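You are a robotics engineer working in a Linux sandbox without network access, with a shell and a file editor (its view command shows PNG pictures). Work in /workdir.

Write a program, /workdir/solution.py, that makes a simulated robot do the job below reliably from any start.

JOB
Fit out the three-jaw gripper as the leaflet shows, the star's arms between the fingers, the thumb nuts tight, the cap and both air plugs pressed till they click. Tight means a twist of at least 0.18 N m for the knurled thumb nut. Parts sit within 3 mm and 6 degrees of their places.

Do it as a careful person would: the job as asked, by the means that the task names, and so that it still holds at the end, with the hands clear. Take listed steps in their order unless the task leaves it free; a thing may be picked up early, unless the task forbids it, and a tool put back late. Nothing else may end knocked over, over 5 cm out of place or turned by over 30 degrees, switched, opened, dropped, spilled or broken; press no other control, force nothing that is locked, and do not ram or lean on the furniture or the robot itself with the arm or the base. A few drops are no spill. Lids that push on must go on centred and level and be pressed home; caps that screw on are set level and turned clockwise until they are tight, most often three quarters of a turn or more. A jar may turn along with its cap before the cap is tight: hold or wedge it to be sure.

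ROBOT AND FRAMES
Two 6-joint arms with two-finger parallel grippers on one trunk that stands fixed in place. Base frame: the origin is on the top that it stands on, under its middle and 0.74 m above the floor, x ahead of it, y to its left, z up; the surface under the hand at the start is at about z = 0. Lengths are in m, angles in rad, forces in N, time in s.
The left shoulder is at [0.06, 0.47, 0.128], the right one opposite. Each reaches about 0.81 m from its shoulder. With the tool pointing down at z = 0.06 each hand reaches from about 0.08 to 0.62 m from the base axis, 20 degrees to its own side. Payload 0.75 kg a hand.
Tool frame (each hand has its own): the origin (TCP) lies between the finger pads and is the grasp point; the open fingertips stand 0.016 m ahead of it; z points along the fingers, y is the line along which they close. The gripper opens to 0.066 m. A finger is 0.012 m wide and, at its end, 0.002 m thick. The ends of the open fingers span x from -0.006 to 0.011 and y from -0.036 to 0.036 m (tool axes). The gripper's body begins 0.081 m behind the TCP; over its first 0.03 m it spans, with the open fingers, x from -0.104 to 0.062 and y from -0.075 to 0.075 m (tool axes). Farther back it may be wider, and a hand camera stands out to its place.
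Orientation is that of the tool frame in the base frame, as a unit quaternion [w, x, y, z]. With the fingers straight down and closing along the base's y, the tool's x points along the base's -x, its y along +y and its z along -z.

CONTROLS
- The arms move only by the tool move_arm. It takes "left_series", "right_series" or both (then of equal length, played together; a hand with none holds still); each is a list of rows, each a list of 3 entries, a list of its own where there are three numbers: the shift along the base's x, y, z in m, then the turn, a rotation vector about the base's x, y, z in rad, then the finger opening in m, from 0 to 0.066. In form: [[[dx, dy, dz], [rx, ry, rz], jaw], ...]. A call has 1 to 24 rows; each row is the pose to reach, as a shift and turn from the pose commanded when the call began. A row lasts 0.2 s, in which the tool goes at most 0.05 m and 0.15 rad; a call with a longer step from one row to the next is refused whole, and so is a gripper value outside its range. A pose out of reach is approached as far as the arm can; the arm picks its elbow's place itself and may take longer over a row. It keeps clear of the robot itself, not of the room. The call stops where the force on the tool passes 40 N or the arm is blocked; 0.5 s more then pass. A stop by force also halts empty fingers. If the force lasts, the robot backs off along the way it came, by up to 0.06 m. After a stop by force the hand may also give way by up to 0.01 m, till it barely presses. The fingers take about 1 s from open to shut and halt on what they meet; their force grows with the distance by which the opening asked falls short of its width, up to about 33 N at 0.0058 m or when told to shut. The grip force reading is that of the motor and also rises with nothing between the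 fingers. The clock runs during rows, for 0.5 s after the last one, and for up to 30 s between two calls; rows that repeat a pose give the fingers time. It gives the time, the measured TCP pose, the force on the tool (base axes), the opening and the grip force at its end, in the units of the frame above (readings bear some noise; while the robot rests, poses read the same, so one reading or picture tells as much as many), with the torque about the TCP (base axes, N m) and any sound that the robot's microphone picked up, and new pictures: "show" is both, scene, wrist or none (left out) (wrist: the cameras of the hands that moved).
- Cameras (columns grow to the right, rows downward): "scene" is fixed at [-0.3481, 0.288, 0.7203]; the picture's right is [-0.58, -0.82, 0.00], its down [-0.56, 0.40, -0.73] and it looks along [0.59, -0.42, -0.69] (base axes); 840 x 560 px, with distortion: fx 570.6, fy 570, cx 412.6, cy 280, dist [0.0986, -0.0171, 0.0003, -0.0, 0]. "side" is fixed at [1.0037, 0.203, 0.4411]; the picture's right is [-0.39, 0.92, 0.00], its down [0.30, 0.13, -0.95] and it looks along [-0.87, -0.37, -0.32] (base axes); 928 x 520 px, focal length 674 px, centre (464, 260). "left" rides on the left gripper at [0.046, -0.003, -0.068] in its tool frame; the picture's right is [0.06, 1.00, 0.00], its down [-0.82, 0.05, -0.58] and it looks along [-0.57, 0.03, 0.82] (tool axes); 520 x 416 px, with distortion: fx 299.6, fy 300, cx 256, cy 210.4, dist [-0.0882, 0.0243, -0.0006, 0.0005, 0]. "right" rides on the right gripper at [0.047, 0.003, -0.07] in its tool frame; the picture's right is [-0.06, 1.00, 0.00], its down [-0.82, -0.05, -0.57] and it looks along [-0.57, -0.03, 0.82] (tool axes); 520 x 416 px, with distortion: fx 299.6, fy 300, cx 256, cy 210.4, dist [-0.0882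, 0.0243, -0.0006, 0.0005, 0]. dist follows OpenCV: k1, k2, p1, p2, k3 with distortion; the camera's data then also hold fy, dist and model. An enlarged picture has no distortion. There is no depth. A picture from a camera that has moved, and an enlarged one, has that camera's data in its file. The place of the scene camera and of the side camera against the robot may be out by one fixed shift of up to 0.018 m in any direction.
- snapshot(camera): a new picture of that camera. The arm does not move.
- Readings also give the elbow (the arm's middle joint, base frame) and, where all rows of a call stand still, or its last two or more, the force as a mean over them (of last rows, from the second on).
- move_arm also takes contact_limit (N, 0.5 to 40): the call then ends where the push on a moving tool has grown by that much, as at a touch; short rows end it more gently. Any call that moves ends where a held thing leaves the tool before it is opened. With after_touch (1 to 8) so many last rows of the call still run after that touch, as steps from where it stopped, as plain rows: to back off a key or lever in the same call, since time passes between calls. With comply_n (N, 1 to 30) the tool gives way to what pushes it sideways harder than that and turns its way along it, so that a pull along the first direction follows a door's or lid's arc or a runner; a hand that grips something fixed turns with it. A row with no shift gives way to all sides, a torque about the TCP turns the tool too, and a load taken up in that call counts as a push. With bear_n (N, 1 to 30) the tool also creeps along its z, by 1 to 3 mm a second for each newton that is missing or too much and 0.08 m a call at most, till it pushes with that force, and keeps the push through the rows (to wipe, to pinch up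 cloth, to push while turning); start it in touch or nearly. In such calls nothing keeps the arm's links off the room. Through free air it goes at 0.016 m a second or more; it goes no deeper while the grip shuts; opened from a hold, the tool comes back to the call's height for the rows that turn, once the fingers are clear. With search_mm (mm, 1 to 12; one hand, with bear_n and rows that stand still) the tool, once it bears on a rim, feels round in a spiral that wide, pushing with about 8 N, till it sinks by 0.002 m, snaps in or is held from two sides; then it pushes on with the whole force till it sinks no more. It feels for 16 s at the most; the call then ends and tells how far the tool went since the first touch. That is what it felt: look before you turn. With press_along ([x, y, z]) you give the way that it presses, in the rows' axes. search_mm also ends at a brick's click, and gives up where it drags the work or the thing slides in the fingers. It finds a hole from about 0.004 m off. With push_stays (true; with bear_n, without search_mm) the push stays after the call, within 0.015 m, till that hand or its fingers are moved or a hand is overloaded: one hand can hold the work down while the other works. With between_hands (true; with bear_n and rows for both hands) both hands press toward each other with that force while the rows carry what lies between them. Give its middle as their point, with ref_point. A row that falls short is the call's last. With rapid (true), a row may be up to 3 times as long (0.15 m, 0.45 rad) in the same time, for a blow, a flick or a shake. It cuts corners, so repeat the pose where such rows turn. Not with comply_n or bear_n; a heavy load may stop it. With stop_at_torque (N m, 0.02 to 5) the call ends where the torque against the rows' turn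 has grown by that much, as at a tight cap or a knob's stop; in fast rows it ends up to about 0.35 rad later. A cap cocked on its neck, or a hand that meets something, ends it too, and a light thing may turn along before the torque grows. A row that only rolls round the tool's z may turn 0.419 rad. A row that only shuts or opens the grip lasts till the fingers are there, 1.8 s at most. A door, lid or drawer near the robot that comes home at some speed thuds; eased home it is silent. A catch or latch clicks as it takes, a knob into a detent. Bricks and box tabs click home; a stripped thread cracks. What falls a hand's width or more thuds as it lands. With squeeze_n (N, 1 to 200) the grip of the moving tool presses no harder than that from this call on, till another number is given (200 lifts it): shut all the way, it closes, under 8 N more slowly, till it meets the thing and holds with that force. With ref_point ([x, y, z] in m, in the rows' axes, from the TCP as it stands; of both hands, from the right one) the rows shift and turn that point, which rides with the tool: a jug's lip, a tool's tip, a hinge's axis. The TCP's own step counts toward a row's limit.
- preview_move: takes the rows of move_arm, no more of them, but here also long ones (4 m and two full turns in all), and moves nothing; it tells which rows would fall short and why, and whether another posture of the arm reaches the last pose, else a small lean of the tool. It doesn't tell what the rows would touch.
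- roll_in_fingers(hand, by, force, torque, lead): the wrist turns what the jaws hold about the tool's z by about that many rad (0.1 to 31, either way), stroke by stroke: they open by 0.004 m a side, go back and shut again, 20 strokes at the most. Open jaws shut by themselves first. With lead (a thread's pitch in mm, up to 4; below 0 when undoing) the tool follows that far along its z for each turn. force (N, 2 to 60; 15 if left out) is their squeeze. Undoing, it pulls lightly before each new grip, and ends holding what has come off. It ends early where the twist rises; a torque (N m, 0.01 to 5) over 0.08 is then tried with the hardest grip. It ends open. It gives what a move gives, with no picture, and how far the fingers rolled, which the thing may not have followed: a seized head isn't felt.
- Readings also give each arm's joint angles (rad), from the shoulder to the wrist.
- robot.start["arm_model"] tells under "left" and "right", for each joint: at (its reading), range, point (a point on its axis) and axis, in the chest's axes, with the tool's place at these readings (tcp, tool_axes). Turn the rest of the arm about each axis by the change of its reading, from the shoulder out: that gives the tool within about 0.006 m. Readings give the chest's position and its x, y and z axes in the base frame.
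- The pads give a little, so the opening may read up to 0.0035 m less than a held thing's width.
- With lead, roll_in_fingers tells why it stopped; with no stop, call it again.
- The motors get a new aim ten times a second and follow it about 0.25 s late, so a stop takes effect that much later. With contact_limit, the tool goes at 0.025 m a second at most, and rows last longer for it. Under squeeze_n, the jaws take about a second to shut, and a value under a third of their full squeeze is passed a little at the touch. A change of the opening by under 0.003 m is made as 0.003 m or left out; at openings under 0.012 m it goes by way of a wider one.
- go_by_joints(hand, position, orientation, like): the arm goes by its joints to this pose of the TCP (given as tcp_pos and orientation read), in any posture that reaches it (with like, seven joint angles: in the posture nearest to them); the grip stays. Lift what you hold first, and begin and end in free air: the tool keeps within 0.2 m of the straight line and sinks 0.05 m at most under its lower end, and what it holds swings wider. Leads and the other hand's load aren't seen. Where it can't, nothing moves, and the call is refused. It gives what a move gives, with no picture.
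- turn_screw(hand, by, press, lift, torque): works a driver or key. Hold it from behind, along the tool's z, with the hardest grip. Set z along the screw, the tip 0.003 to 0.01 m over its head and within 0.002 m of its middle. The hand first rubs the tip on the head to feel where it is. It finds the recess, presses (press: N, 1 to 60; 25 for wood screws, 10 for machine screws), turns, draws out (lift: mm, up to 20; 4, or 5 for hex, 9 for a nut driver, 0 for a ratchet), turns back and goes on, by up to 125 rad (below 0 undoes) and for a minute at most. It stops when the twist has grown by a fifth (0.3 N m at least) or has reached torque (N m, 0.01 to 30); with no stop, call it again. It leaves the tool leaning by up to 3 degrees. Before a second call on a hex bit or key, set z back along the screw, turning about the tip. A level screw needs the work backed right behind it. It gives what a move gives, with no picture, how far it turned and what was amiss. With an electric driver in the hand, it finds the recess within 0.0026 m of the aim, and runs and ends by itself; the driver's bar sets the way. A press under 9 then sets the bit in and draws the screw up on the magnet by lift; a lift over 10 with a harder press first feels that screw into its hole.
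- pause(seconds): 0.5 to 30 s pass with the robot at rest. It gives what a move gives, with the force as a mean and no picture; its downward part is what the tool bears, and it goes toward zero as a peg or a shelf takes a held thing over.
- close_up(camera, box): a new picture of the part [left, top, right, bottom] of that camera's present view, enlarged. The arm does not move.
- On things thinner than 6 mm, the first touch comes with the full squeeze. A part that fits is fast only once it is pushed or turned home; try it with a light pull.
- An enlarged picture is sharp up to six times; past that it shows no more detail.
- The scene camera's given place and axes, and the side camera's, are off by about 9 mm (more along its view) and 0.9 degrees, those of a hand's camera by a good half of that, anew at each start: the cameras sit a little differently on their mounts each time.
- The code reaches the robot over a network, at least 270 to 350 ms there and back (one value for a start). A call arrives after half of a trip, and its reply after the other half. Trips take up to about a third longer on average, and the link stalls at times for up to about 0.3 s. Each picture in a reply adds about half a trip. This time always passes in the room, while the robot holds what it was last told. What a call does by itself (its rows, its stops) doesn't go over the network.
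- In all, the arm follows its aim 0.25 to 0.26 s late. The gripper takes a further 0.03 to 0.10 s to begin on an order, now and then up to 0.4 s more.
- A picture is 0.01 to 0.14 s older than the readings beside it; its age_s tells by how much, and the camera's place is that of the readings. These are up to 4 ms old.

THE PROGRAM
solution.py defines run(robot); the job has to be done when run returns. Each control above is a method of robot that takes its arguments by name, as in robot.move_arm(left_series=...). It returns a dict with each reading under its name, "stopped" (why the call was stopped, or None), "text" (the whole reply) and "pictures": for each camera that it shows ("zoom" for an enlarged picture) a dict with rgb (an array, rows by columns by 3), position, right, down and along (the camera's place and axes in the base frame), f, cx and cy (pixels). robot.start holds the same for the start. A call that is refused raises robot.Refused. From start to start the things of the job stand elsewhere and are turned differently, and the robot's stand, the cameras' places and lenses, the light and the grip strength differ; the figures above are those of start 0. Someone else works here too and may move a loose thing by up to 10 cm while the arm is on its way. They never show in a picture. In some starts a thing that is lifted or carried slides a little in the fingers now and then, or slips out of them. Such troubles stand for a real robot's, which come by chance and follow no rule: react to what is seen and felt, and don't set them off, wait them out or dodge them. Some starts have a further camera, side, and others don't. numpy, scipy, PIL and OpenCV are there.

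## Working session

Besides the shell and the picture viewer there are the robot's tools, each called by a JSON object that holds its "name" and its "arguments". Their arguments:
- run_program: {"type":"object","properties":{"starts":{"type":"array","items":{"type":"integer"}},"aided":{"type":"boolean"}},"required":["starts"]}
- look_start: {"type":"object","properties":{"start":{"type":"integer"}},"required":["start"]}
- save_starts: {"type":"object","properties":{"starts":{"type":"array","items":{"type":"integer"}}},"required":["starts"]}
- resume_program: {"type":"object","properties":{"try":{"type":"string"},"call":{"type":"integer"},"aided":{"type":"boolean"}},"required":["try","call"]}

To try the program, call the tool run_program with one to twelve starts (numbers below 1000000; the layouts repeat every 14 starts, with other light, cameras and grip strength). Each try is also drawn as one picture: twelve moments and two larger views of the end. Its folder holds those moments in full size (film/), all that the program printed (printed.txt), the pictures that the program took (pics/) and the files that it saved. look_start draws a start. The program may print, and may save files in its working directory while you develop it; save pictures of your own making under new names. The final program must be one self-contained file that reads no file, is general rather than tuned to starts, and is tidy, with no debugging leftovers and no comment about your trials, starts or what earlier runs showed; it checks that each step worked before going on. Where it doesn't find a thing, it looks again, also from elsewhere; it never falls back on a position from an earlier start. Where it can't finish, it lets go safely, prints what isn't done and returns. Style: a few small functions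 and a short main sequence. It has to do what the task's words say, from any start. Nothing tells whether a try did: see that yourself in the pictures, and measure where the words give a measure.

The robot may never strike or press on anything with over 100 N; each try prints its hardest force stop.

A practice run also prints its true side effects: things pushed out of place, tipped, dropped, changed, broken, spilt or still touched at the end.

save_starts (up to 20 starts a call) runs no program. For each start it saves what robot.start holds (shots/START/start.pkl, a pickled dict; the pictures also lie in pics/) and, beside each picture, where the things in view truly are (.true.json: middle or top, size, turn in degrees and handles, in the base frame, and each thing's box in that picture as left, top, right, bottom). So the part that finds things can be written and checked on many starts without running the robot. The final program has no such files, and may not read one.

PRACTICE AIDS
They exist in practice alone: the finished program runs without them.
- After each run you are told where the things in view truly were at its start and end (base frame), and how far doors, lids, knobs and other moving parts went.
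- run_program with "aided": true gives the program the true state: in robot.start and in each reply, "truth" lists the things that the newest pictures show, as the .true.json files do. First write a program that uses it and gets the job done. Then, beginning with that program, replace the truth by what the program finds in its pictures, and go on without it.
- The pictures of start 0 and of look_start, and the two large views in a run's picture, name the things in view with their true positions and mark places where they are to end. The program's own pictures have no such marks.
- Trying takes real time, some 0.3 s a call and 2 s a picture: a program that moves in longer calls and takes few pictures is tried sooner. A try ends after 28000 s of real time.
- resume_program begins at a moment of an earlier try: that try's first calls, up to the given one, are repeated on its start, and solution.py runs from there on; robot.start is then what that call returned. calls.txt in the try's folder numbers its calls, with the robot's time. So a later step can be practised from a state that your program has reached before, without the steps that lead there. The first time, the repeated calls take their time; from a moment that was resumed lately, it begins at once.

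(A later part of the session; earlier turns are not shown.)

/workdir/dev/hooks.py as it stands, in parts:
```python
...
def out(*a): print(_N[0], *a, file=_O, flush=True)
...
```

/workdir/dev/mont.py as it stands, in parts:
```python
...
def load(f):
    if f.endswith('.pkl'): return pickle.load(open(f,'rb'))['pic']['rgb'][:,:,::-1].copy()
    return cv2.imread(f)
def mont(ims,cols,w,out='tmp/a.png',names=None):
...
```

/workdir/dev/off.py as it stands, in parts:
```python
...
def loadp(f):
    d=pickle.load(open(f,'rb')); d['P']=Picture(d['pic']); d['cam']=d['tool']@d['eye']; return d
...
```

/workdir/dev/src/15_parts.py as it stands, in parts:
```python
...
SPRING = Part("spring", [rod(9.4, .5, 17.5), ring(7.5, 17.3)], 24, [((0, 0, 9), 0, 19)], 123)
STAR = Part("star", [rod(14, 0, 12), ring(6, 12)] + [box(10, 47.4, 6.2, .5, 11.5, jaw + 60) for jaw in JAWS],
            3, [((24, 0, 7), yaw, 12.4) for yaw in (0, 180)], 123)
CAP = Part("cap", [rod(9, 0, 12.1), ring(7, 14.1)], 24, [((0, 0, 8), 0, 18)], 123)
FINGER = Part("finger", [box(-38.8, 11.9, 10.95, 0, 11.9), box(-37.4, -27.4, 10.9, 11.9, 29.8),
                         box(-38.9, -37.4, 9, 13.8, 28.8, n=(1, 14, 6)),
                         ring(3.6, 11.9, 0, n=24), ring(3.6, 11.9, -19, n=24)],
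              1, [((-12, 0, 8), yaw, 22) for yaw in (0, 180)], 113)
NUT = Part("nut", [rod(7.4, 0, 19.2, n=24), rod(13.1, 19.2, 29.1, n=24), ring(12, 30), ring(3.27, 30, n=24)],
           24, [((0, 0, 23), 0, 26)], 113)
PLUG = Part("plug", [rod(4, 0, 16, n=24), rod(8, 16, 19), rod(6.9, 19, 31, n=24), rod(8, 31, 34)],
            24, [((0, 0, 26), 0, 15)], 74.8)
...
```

```bash
cd /workdir && cat dev/hooks.py dev/e7.py dev/build.sh dev/off.py dev/show.sh dev/mont.py; ls runs
```

```text
# ======== dev hooks
import pickle as _pk, time as _tm, traceback as _tb
np.set_printoptions(precision=2, suppress=True, linewidth=220)
_O = open('out.txt', 'w'); _N = [0, 0]
def out(*a): print(_N[0], *a, file=_O, flush=True)
_R = open('raw.pkl', 'wb'); _call0 = Arm.call
def _call(self, control, **k):
    r = _call0(self, control, **k); _N[0] += 1
    _pk.dump((_N[0], self.side, control, k, {a: b for a, b in r.items() if a not in ('pictures', 'truth')}), _R); _R.flush()
    for c, p in r.get('pictures', {}).items():
        _N[1] += 1
        try: tool = self.tool
        except Exception: tool = None
        _pk.dump(dict(pic=p, side=self.side, tool=tool, eye=self.eye, gap=self.gap, base=self.base, held=None if self.held is None else (self.held[0].name, self.held[1]), truth=r.get('truth')), open(f'p{_N[0]:04d}.pkl', 'wb'))
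    if control not in ('snapshot', 'close_up', 'preview_move'):
        extra = [l for l in r['text'].split('\n') if not l.startswith(('left_', 'right_', 'chest', 'time', 'left joints', 'right joints', 'stops so far', 'stopped'))]
        T = self.tool
        out('   .', self.side[0], control[:4], {a: b for a, b in k.items() if 'series' not in a and a != 'hand'} or '', 't%.0f' % r['time'], T[:3, 3].round(1), 'tilt', np.degrees(T[:2, 2]).round(1), 'F', self.reading('contact_force'), 'gap %.1f' % self.gap, 'g%.0f' % self.reading('grasp_force'), r['stopped'] or '', ' | '.join(extra))
    return r
Arm.call = _call
_fit0 = fit
def fit(picture, model, guess, doubt, reach, covers=()):
    T, m = _fit0(picture, model, guess, doubt, reach, covers)
    _pk.dump((_N[0], next((n for n, p in globals().get('PARTS', {}).items() if p.model is model), 'chuck' if model is CHUCK else 'other'), guess, T, m), _F); _F.flush()
    return T, m
_F = open('fits.pkl', 'wb')
PARTS={p.name:p for p in (SPRING,STAR,CAP,FINGER,NUT,PLUG)}
def save(tag,**st):
    _pk.dump(st,open(f'ck_{tag}.pkl','wb')); out('CHECKPOINT',tag)
def arms_state(arms): return [dict(base=a.base,mean_base=a.mean_base,offsets=a.offsets,eye=a.eye,read_eye=a.read_eye,jaw=a.jaw) for a in arms]
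def restore(robot,f,start):
    st=_pk.load(open(f,'rb')); now=robot.start; s0=_pk.load(open(f'/workdir/shots/{start}/start.pkl','rb'))
    robot.start=s0; arms=[Arm(robot,'left'),Arm(robot,'right')]; robot.start=now
    for a,d in zip(arms,st['arms']): a.__dict__.update(d); a.reply={**s0,**now}
    return arms,st
def truth_things(start,arms):
    import json,glob
    seen={}
    for f in glob.glob(f'/workdir/shots/{start}/pics/*.true.json'):
        d=json.load(open(f)); d=d if isinstance(d,list) else d['things']
        for t in d: seen[(t['name'].split()[-1],tuple(t['centre']))]=t
    a,b=(x.shoulder for x in arms); B=placed((*(a+b)[:2]/2,0),heading(a-b)-90)@pose((-60,0,0)); o=[]
    for (n,c),t in sorted(seen.items()):
        if n in PARTS:
            p=PARTS[n]; o.append(Thing(p,B@placed(np.multiply(c,1e3),t['yaw'])@pose(-p.middle*(1,1,1) if n!='star' else (0,0,-6))))
    return o,B
import os as _os
START=int(_os.getcwd().split('start')[-1])
def obstacles(things,B,skip): return np.concatenate([cloud(CHUCK,np.eye(4)),cloud(TRUNK,B)]+[cloud(t.part.model,t.pose) for t in things if t is not skip])
def plan(arms,thing,goal,pts):
    part=thing.part; opts=[]
    for arm in arms:
        for grip,w in grips(part):
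            a,T=easiest(arm,part,thing.pose,grip,w+16,pts)
            if a<np.inf:
                b,G=easiest(arm,part,goal,grip,w+8,pts); opts.append((a+b,arm,grip,w,T,G))
    return min(opts,key=lambda o:o[0])


def roll(arm,angle,step=.14,**o):
    n=int(abs(angle)/step)+1
    return arm.follow([arm.read@pose(turn=(0,0,angle*k/n)) for k in range(1,n+1)],**o)
def run(robot):
    L, R = arms = Arm(robot, 'left'), Arm(robot, 'right')
    R.park()
    for arm, other in ((L, None), (R, L)):
        calibrate(arm, other); arm.park()
    things,B=truth_things(START%14,arms)
    for name,goal,push in (('plug',pose((76,20,58.8)),22),('finger',placed(yaw=180)@pose((69,0,90)),7),('nut',pose((-69,0,102)),5)):
      for thing in [t for t in things if t.part.name==name]:
        c,arm,grip,w,thing.pose,goal=plan(arms,thing,goal,obstacles(things,B,thing))
        out('PLAN',name,arm.side,c)
        pick(arm,thing,grip,w)
        if arm.gap>5: inspect(arm); present(arm,goal)
        if arm.gap<5: out('LOST'); arm.jaw=66; arm.held=None; arm.park(); continue
        lower(arm,goal,push); arm.look(goal[:3,3],90)
        if name=='nut':
            o=arm.outward(goal[:3,3]); s=np.sign(arm.pivots[1,1]); mid=-s*140
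            for k in range(22):
                arm.grip(35); T=down((-69,0,140),mid+60)
                arm.move(T); arm.settle(T,.8,4)
                if k%4==0: arm.look(goal[:3,3]+(0,0,20),70); N,m=sight(arm,NUT,pose((-69,0,105)),4,(2,2,3,1,1,.01)); out('NUT',m,N[:3,3])
                arm.grip(0); st=roll(arm,2.1,stop_at_torque=.2); out('STROKE',k,st,arm.reading('wrist_torque'),np.degrees(arm.joints[5]))
                if st: break
            for k in range(14):
                st=roll(arm,.05 if k<8 else .12); out('TIGHT',k,st,arm.reading('wrist_torque'),np.degrees(arm.joints[5]))
            arm.grip(35); N,m=sight(arm,NUT,pose((-69,0,103)),4,(2,2,3,1,1,.01)); out('NUT',m,N[:3,3])
        arm.grip(w+8); arm.held=None; thing.pose=goal; arm.move(pose((0,0,55))@arm.tool,step=8); arm.look(goal[:3,3],110); arm.park()
        break
#!/bin/bash
# build.sh [experiment.py] ; build.sh final
cd /workdir
if [ "$1" = final ]; then cat dev/src/*.py > solution.py; else cat dev/src/*.py dev/hooks.py $1 > solution.py; fi
python3 -c "import ast;ast.parse(open('solution.py').read())"
"""offline helpers: from off import *"""
import glob,pickle,sys,os,time
sys.path.insert(0,'/workdir/dev')
for _f in sorted(glob.glob('/workdir/dev/src/*.py')): exec(compile(open(_f).read(),_f,'exec'),globals())
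np.set_printoptions(precision=2,suppress=True,linewidth=200)
from mont import mont
def loadp(f):
    d=pickle.load(open(f,'rb')); d['P']=Picture(d['pic']); d['cam']=d['tool']@d['eye']; return d
def draw(P,items,s=2,covers=(),img=None):
    im=cv2.resize(P.rgb[:,:,::-1],None,fx=s,fy=s,interpolation=cv2.INTER_CUBIC) if img is None else img
    for k,(model,T) in enumerate(items):
        S=seen_edges(model,T,covers)
        if not len(S): continue
        at=P.project(apply(T,S[:,:3]))
        for u in at[P.shows(at)]: cv2.circle(im,(int(((u[0]+.5)*s-.5)*16),int(((u[1]+.5)*s-.5)*16)),14,[(255,0,255),(0,255,0),(0,128,255),(255,255,0)][k%4],-1,cv2.LINE_AA,4)
    return im
def fits(run):
    f=open(run+'/fits.pkl','rb'); o=[]
    while 1:
        try:o.append(pickle.load(f))
        except EOFError: return o
def cov(d): return [(fingers(d['gap']-1),inv(d['eye']))]
#!/bin/bash
# compact log: merges 'at' lines into preceding move
awk '/^[0-9]+ at /{sub(/^[0-9]+ at/,"");printf " @%s",$0;next}{printf "\n%s",$0}END{print ""}' $1 | sed -E 's/ +/ /g; s/\[ /[/g; s/ \]/]/g; s/ tilt / /; s/ move / /' | cut -c1-${2:-190}
import sys,pickle,cv2,numpy as np,os
def load(f):
    if f.endswith('.pkl'): return pickle.load(open(f,'rb'))['pic']['rgb'][:,:,::-1].copy()
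    return cv2.imread(f)
def mont(ims,cols,w,out='tmp/a.png',names=None):
    h=max(int(i.shape[0]*w/i.shape[1]) for i in ims); h=min(h,int(w*1.2))
    T=[]
    for k,i in enumerate(ims):
        s=min(w/i.shape[1],h/i.shape[0]); j=cv2.resize(i,None,fx=s,fy=s,interpolation=cv2.INTER_AREA if s<1 else cv2.INTER_CUBIC)[:h,:w]
        t=np.zeros((h,w,3),np.uint8); t[:j.shape[0],:j.shape[1]]=j
        if names: cv2.putText(t,names[k],(3,14),0,0.45,(0,0,0),3); cv2.putText(t,names[k],(3,14),0,0.45,(0,255,255),1)
        T.append(t)
    while len(T)%cols: T.append(np.zeros_like(T[0]))
    cv2.imwrite(out,np.vstack([np.hstack(T[i:i+cols]) for i in range(0,len(T),cols)]))
if __name__=='__main__':
    cols,w=int(sys.argv[1]),int(sys.argv[2]); fs=sys.argv[3:]
    ims=[load(f) for f in fs]
    mont(ims,cols,w,names=[os.path.basename(f)[:-4] for f in fs])
002_start4
003_start4
004_start4
005_start4
006_start13
006_start3
006_start4
007_start0
007_start13
007_start3
007_start4
008_start0
008_start13
008_start4
009_start1
009_start10
009_start13
009_start2
009_start5
009_start7
010_start5
011_start5
012_start5
013_start12
013_start5
013_start6
```

View /workdir/start0/pics/000_scene.png

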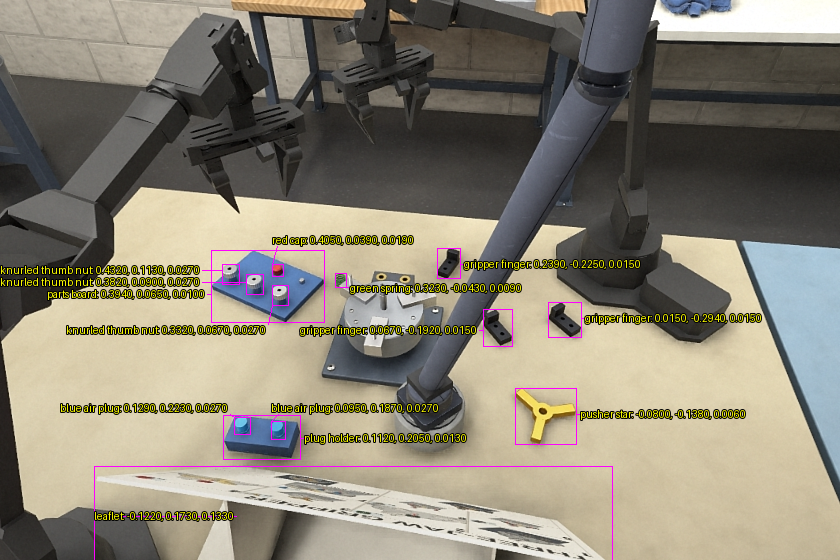

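```bash
cd /workdir && for r in runs/008* runs/009*; do echo $r $(grep SURVEY $r/out.txt | awk '{print $1}' | tr '\n' ' '); done; grep -A3 SURVEY runs/009_start1/out.txt | head -12; cat dev/e2.py dev/e3.py | head -60
```

```text
runs/008_start0 19 21 23 72 74 76
runs/008_start13 18 20 22 63 65 67
runs/008_start4 17 19 21 69 71 73
runs/009_start1 19 21 23 41 43 45
runs/009_start10 20 22 24 42 44 46
runs/009_start13 17 19 21 39 41 43
runs/009_start2 19 21 23 41 43 45
runs/009_start5 17 19 21 39 41 43
runs/009_start7 20 22 24 42 44 46
19 SURVEY
20    . l move  t61 [-249.3  229.   318.5] tilt [ 1.6 -0.4] F [-1.7  1.7  1.8] gap 66.0 g0  
21 SURVEY
22    . l move  t65 [-241.   325.9  310.4] tilt [-0.3 -0.1] F [-3.7  1.2 -2. ] gap 66.0 g0  
23 SURVEY
24    . l move  t68 [-210.6  369.4  236.5] tilt [ 0.5 -0.2] F [-0.7 -0.4  4.3] gap 66.0 g0  
25    . r move  t70 [ 264.7 -374.7  203. ] tilt [-12.1  -5.4] F [-2.  -1.4 -2. ] gap 66.0 g0  
27    . r move  t76 [  50.1 -126.8  280.8] tilt [ 7.  -8.3] F [-0.8 -8.9 -7.8] gap 66.0 g0  
--
41 SURVEY
42    . r move  t112 [ 170.5 -204.5  313. ] tilt [-0.1  0.7] F [-0.9  0.1 -0.9] gap 66.0 g0  
43 SURVEY
def run(robot):
    d=Dev(robot); mounts(d)
    C=np.array([0.112,0.055,0.07])
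    d.call('close_up','s0',camera='scene',box=[270,210,420,330])
    u=project(robot.start['pictures']['side'],C)[0]
    d.call('close_up','s1',camera='side',box=[int(u[0]-80),int(u[1]-50),int(u[0]+80),int(u[1]+50)])
    # preview near the pole
    for h,yaws in(('left',(-1.57,0,-3.0)),):
        d.go(h,[0.2,0.1,0.22],down(-1.3))
        p,R=d.pose(h)
        for yaw in yaws:
            for x in (0.10,0.08,0.06,0.04):
                r=robot.preview_move(left_series=[[(np.array([x,0.0,0.12])-p).tolist(),rv(down(yaw)@R.T).tolist(),0.03]])
                out('preview',yaw,x,r['text'][:400])
    k=0
    for h,y0 in(('left',-1.3),('right',1.3)):
        for yaw,tilt,dist,off in[(0,0,0.13,0.02),(0,0,0.2,0.02),(0,0.4,0.15,0),(0,0.6,0.25,0),(0.7,0,0.15,0.02),(1.3,0,0.15,0.02),(1.3,0.3,0.2,0.02),(0.7,-0.3,0.14,0.03),(0,-0.4,0.14,0.03),(-0.5,0,0.18,0.04),(0,0,0.3,0.04)]:
            s=1 if h=='left' else -1
            R=down(y0+s*yaw)@Ry(tilt)
            ray=np.array([-0.33,0,0.94])
            p=C+[off,0,0]-R@(d.cam[h]['t']+ray*(dist+0.03))
            n=np.linalg.norm(p[:2])
            if n<0.145: p[:2]*=0.145/n
            d.go(h,p,R)
            d.call('snapshot',f'c{k:02d}',camera=h); 
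            if dist>0.17: zoom_at(d,h,C,300,f'cz{k:02d}')
            k+=1
        if h=='left':
            d.go(h,[0.25,0.2,0.2],down(-1.0))
            for nm,P in(('nut',[0.261,0.166,0.03]),('cap',[0.306,0.23,0.02]),('spring',[0.327,0.326,0.013]),('plug',[0.03,0.309,0.035])):
                P=np.array(P)
                for j,tilt in enumerate((0,-0.5)):
                    yaw=np.arctan2(P[1]-0.47,P[0]-0.06)
                    R=down(yaw)@Ry(tilt)
                    p=P-R@np.array([0,0,0.06])
                    if j==0: d.go(h,p+[0,0,0.06],R)
                    d.go(h,p,R,it=2)
                    d.call('snapshot',f'{nm}{j}',camera=h); zoom_at(d,h,P,170,f'{nm}z{j}')
                d.rel(h,[0,0,0.08])
            d.go(h,[0.3,0.4,0.25],down(0))
        else:
            d.go(h,[0.25,-0.15,0.2],down(1.0))
            for nm,P in(('star',[0.101,-0.13,0.01]),('fa',[0.221,-0.121,0.015]),('fb',[0.273,-0.265,0.015])):
                P=np.array(P)
                for j,tilt in enumerate((0,-0.5)):
                    yaw=np.arctan2(P[1]+0.47,P[0]-0.06)
                    R=down(yaw)@Ry(tilt)
                    p=P-R@np.array([0,0,0.07])
                    if j==0: d.go(h,p+[0,0,0.06],R)
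                    d.go(h,p,R,it=2)
                    d.call('snapshot',f'{nm}{j}',camera=h); zoom_at(d,h,P,220,f'{nm}z{j}')
                d.rel(h,[0,0,0.08])
    d.save()
def run(robot):
    d=Dev(robot); rng=np.random.default_rng(0)
    for h,P,yaw in(('left',[0.14,0.03,0.17],-1.3),('right',[0.17,0.05,0.16],1.3)):
        d.go(h,P,down(yaw),it=2)
        sh=np.array([0.06,0.47 if h=='left' else -0.47,0]); rad=np.array(P)-sh; rad[2]=0; rad/=np.linalg.norm(rad); tan=np.cross([0,0,1],rad)
        B=np.array([rad,tan,[0,0,1]]); cmd=np.zeros(3)
        def rep(t):
```

```bash
cd /workdir && python3 - <<'E'
import json,glob
for s in range(14):
    seen={}
    for f in glob.glob(f'shots/{s}/pics/*.true.json'):
        d=json.load(open(f)); d=d if isinstance(d,list) else d['things']
        for t in d: seen[(t['name'].split()[-1],tuple(t['centre']))]=t
    print(s,' '.join(f"{n[:4]}({c[0]*1e3:.0f},{c[1]*1e3:.0f})" for (n,c),t in sorted(seen.items()) if n not in ('leaflet',)))
E
```

```text
0 boar(394,65) cap(405,39) fing(15,-294) fing(67,-192) fing(239,-225) hold(112,205) nut(332,67) nut(382,90) nut(432,113) plug(95,187) plug(129,223) spri(323,-43) star(-80,-138)
1 boar(405,30) cap(426,-2) fing(60,-207) fing(114,-306) fing(218,-185) hold(115,160) nut(347,50) nut(401,57) nut(456,65) plug(107,136) plug(122,184) spri(260,273) star(-94,-88)
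2 boar(197,199) cap(217,206) fing(221,-188) fing(231,-317) fing(290,-123) hold(23,204) nut(148,161) nut(172,211) nut(195,260) plug(19,179) plug(27,229) spri(116,-118) star(59,-266)
3 boar(290,166) cap(299,150) fing(56,-143) fing(186,-203) fing(196,-330) hold(157,257) nut(256,114) nut(262,169) nut(269,224) plug(147,280) plug(166,234) spri(71,285) star(13,-252)
4 boar(279,225) cap(306,230) fing(221,-121) fing(273,-265) fing(278,-57) hold(24,285) nut(242,275) nut(251,220) nut(261,166) plug(18,261) plug(30,309) spri(327,326) star(101,-130)
5 boar(329,165) cap(353,181) fing(208,-84) fing(257,-293) fing(288,-175) hold(146,300) nut(276,196) nut(306,150) nut(335,104) plug(132,280) plug(161,320) spri(16,219) star(100,-196)
6 boar(299,121) cap(325,132) fing(206,-155) fing(220,-312) fing(237,-209) hold(147,263) nut(251,159) nut(274,109) nut(287,34) plug(144,238) plug(151,288) spri(54,130) star(-1,-152)
7 boar(290,201) cap(317,206) fing(188,-199) fing(190,-156) fing(284,-316) hold(141,181) nut(252,250) nut(265,185) nut(272,142) plug(136,206) plug(145,157) spri(341,294) star(11,-196)
8 boar(270,173) cap(296,163) fing(183,-336) fing(233,-238) fing(252,-138) hold(97,148) nut(224,131) nut(244,183) nut(263,234) plug(85,126) plug(109,170) spri(61,-117) star(32,-212)
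9 boar(260,162) cap(285,174) fing(231,-246) fing(263,-176) fing(278,-108) hold(32,206) nut(193,207) nut(235,149) nut(260,100) plug(30,231) plug(35,182) spri(4,124) star(112,-282)
10 boar(176,127) cap(204,129) fing(158,-276) fing(210,-186) fing(247,-359) hold(70,157) nut(130,131) nut(145,180) nut(152,71) plug(67,132) plug(74,181) spri(-3,105) star(14,-301)
11 boar(183,191) cap(210,196) fing(214,-301) fing(251,-156) fing(297,-220) nut(145,240) nut(155,186) nut(165,132) plug(3,213) plug(5,163) spri(219,246) star(27,-221)
12 boar(298,269) cap(326,275) fing(100,-94) fing(171,-261) fing(254,-154) hold(172,242) nut(270,329) nut(271,264) nut(281,210) plug(167,218) plug(177,267) spri(268,126) star(78,-200)
13 boar(154,207) cap(201,220) fing(265,-213) fing(283,-269) fing(287,-145) nut(124,153) nut(126,208) nut(148,263) plug(7,155) plug(16,204) spri(254,206) star(157,-190)
```

```bash
cd /workdir && python3 dev/mont.py 6 330 $(for r in runs/008_start0 runs/008_start4 runs/009_start1 runs/009_start10 runs/009_start2; do for n in $(grep SURVEY $r/out.txt | awk '{print $1}'); do printf "$r/p%04d.pkl " $n; done; done)
```

```text
(no output)
```

View /workdir/tmp/a.png

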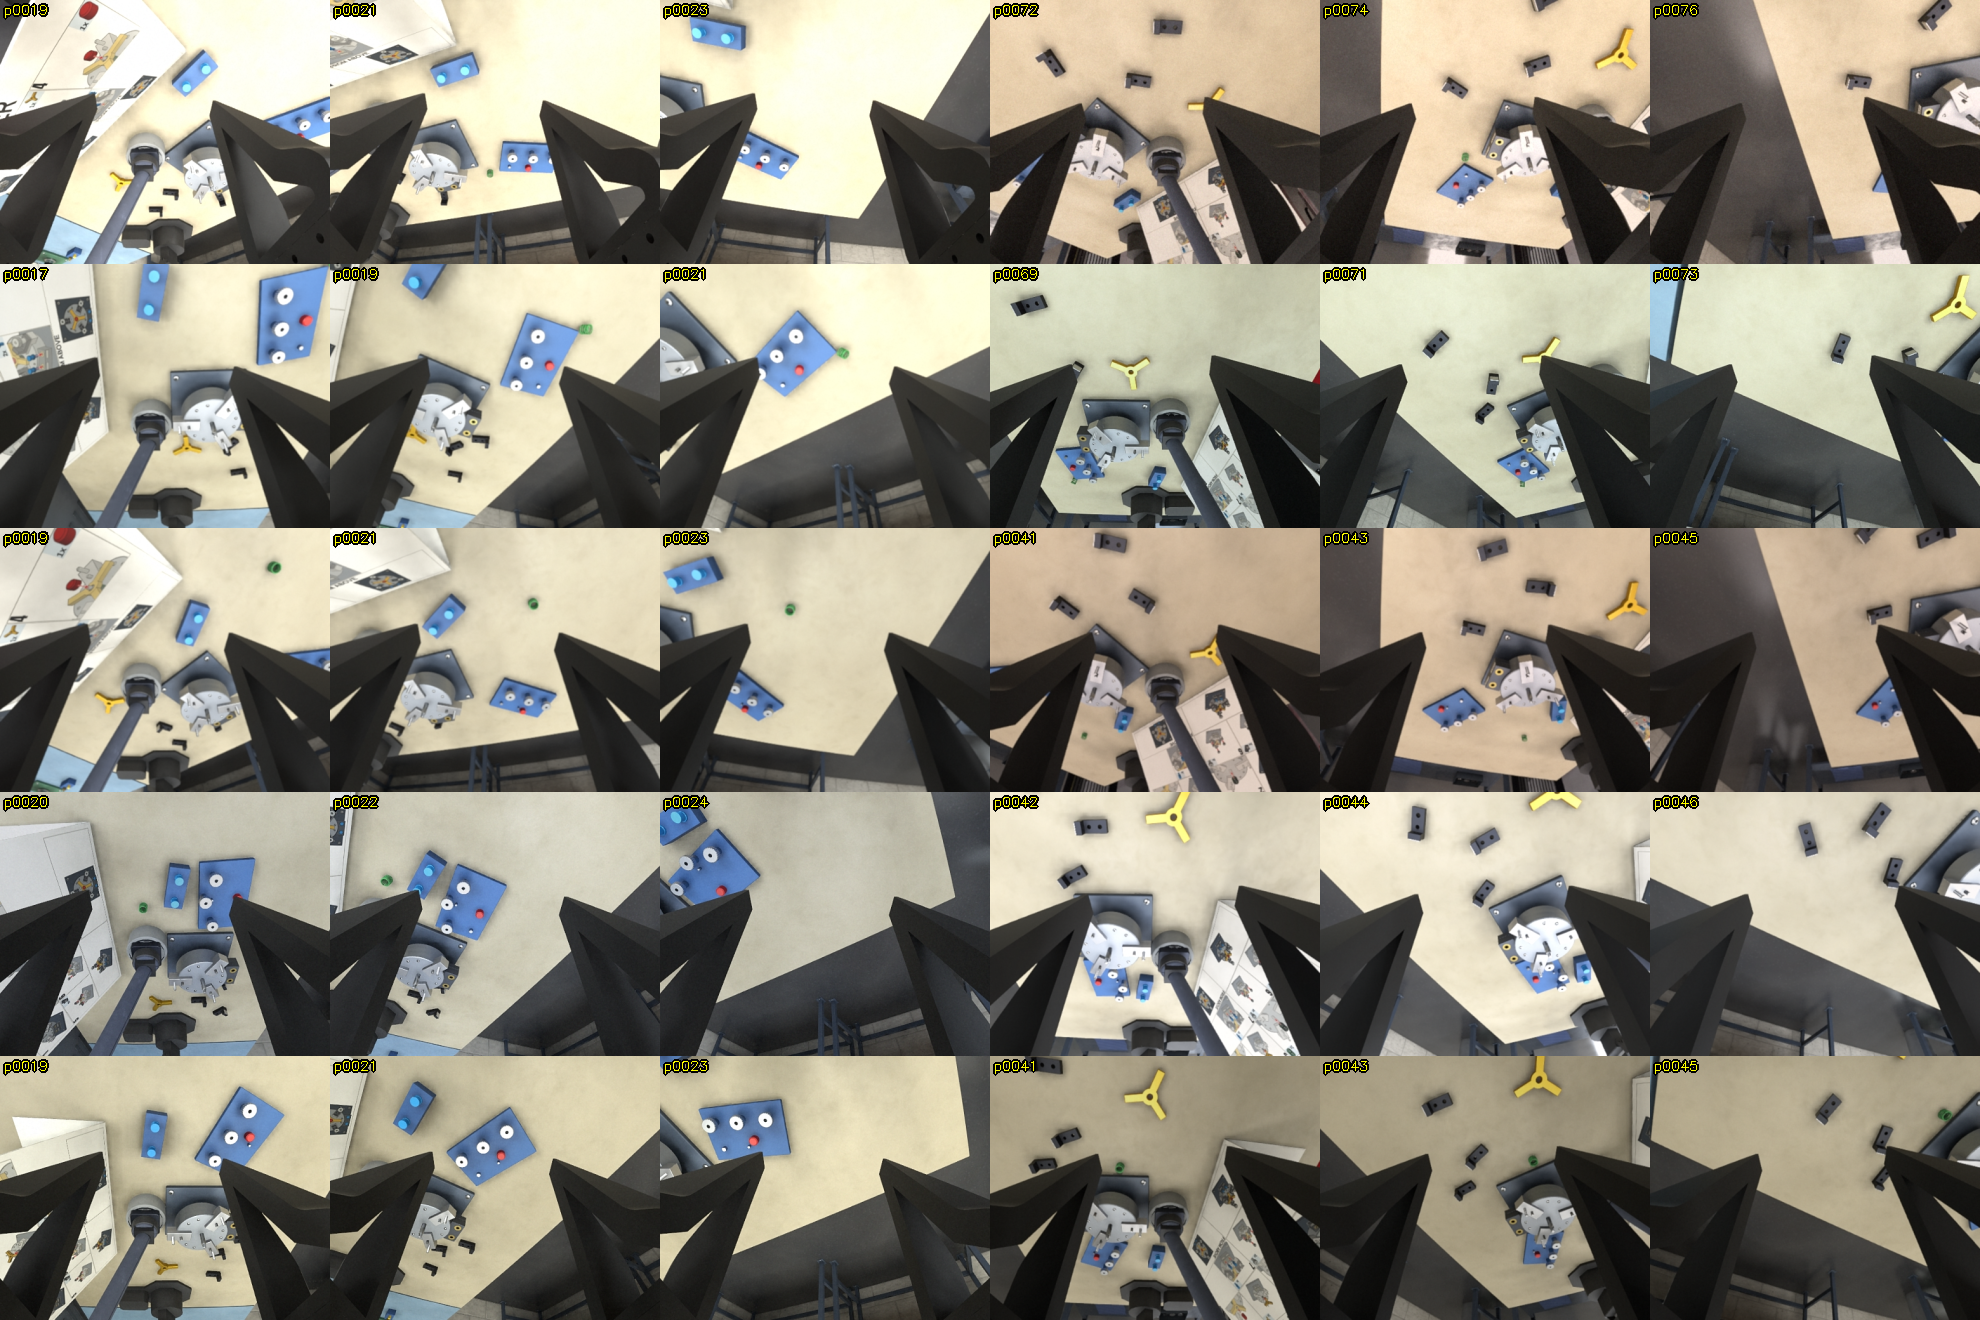

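```bash
cd /workdir && cat > dev/t12.py <<'E'
from off import *
import json
PARTS={p.name:p for p in (SPRING,STAR,CAP,FINGER,NUT,PLUG)}
def surveys():
    for r in sorted(glob.glob('runs/00[89]*')):
        ns=[int(l.split()[0]) for l in open(r+'/out.txt') if 'SURVEY' in l]
        for n in ns: yield r,loadp(f'{r}/p{n:04d}.pkl')
if __name__=='__main__':
    rows=[]
    for r,d in surveys():
        im=d['P'].rgb
        rows.append((r,d))
    # crops around coloured things, enlarged
    for r,d in rows[::3]:
        im=d['P'].rgb.astype(float); top=im[:150].reshape(-1,3); print(r[5:],d['side'],np.median(top,0), im[330:400,10:60].reshape(-1,3).mean(0))
    sel=[rows[i][1] for i in (1,3,13,19,25,31,37,43,49)]
    mont([d['P'].rgb[:,:,::-1] for d in sel],3,660)
E
python3 dev/t12.py
```

```text
008_start0 left [254. 254. 240.] [47.48 45.26 42.62]
008_start0 right [227. 202. 168.] [31.62 27.62 24.44]
008_start13 left [216. 210. 174.] [27.88 28.04 25.48]
008_start13 right [196. 189. 158.] [22.28 22.74 20.73]
008_start4 left [223. 216. 202.] [34.4  34.4  32.87]
008_start4 right [208. 210. 184.] [25.2  26.93 25.96]
009_start1 left [235. 227. 201.] [33.19 32.76 31.71]
009_start1 right [200. 176. 149.] [48.48 43.41 39.22]
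009_start10 left [192. 190. 175.] [30.16 31.19 32.4 ]
009_start10 right [227. 219. 196.] [30.88 30.99 30.85]
009_start13 left [210. 204. 170.] [26.97 27.08 24.56]
009_start13 right [199. 192. 160.] [22.79 23.28 21.29]
009_start2 left [214. 206. 176.] [29.49 29.47 27.72]
009_start2 right [161. 151. 126.] [31.86 30.92 28.47]
009_start5 left [175. 157. 125.] [22.66 21.47 18.82]
009_start5 right [184. 164. 126.] [20.5  18.49 14.54]
009_start7 left [164. 159. 141.] [14.37 14.47 14.06]
009_start7 right [160. 151. 132.] [25.97 25.58 24.97]
```

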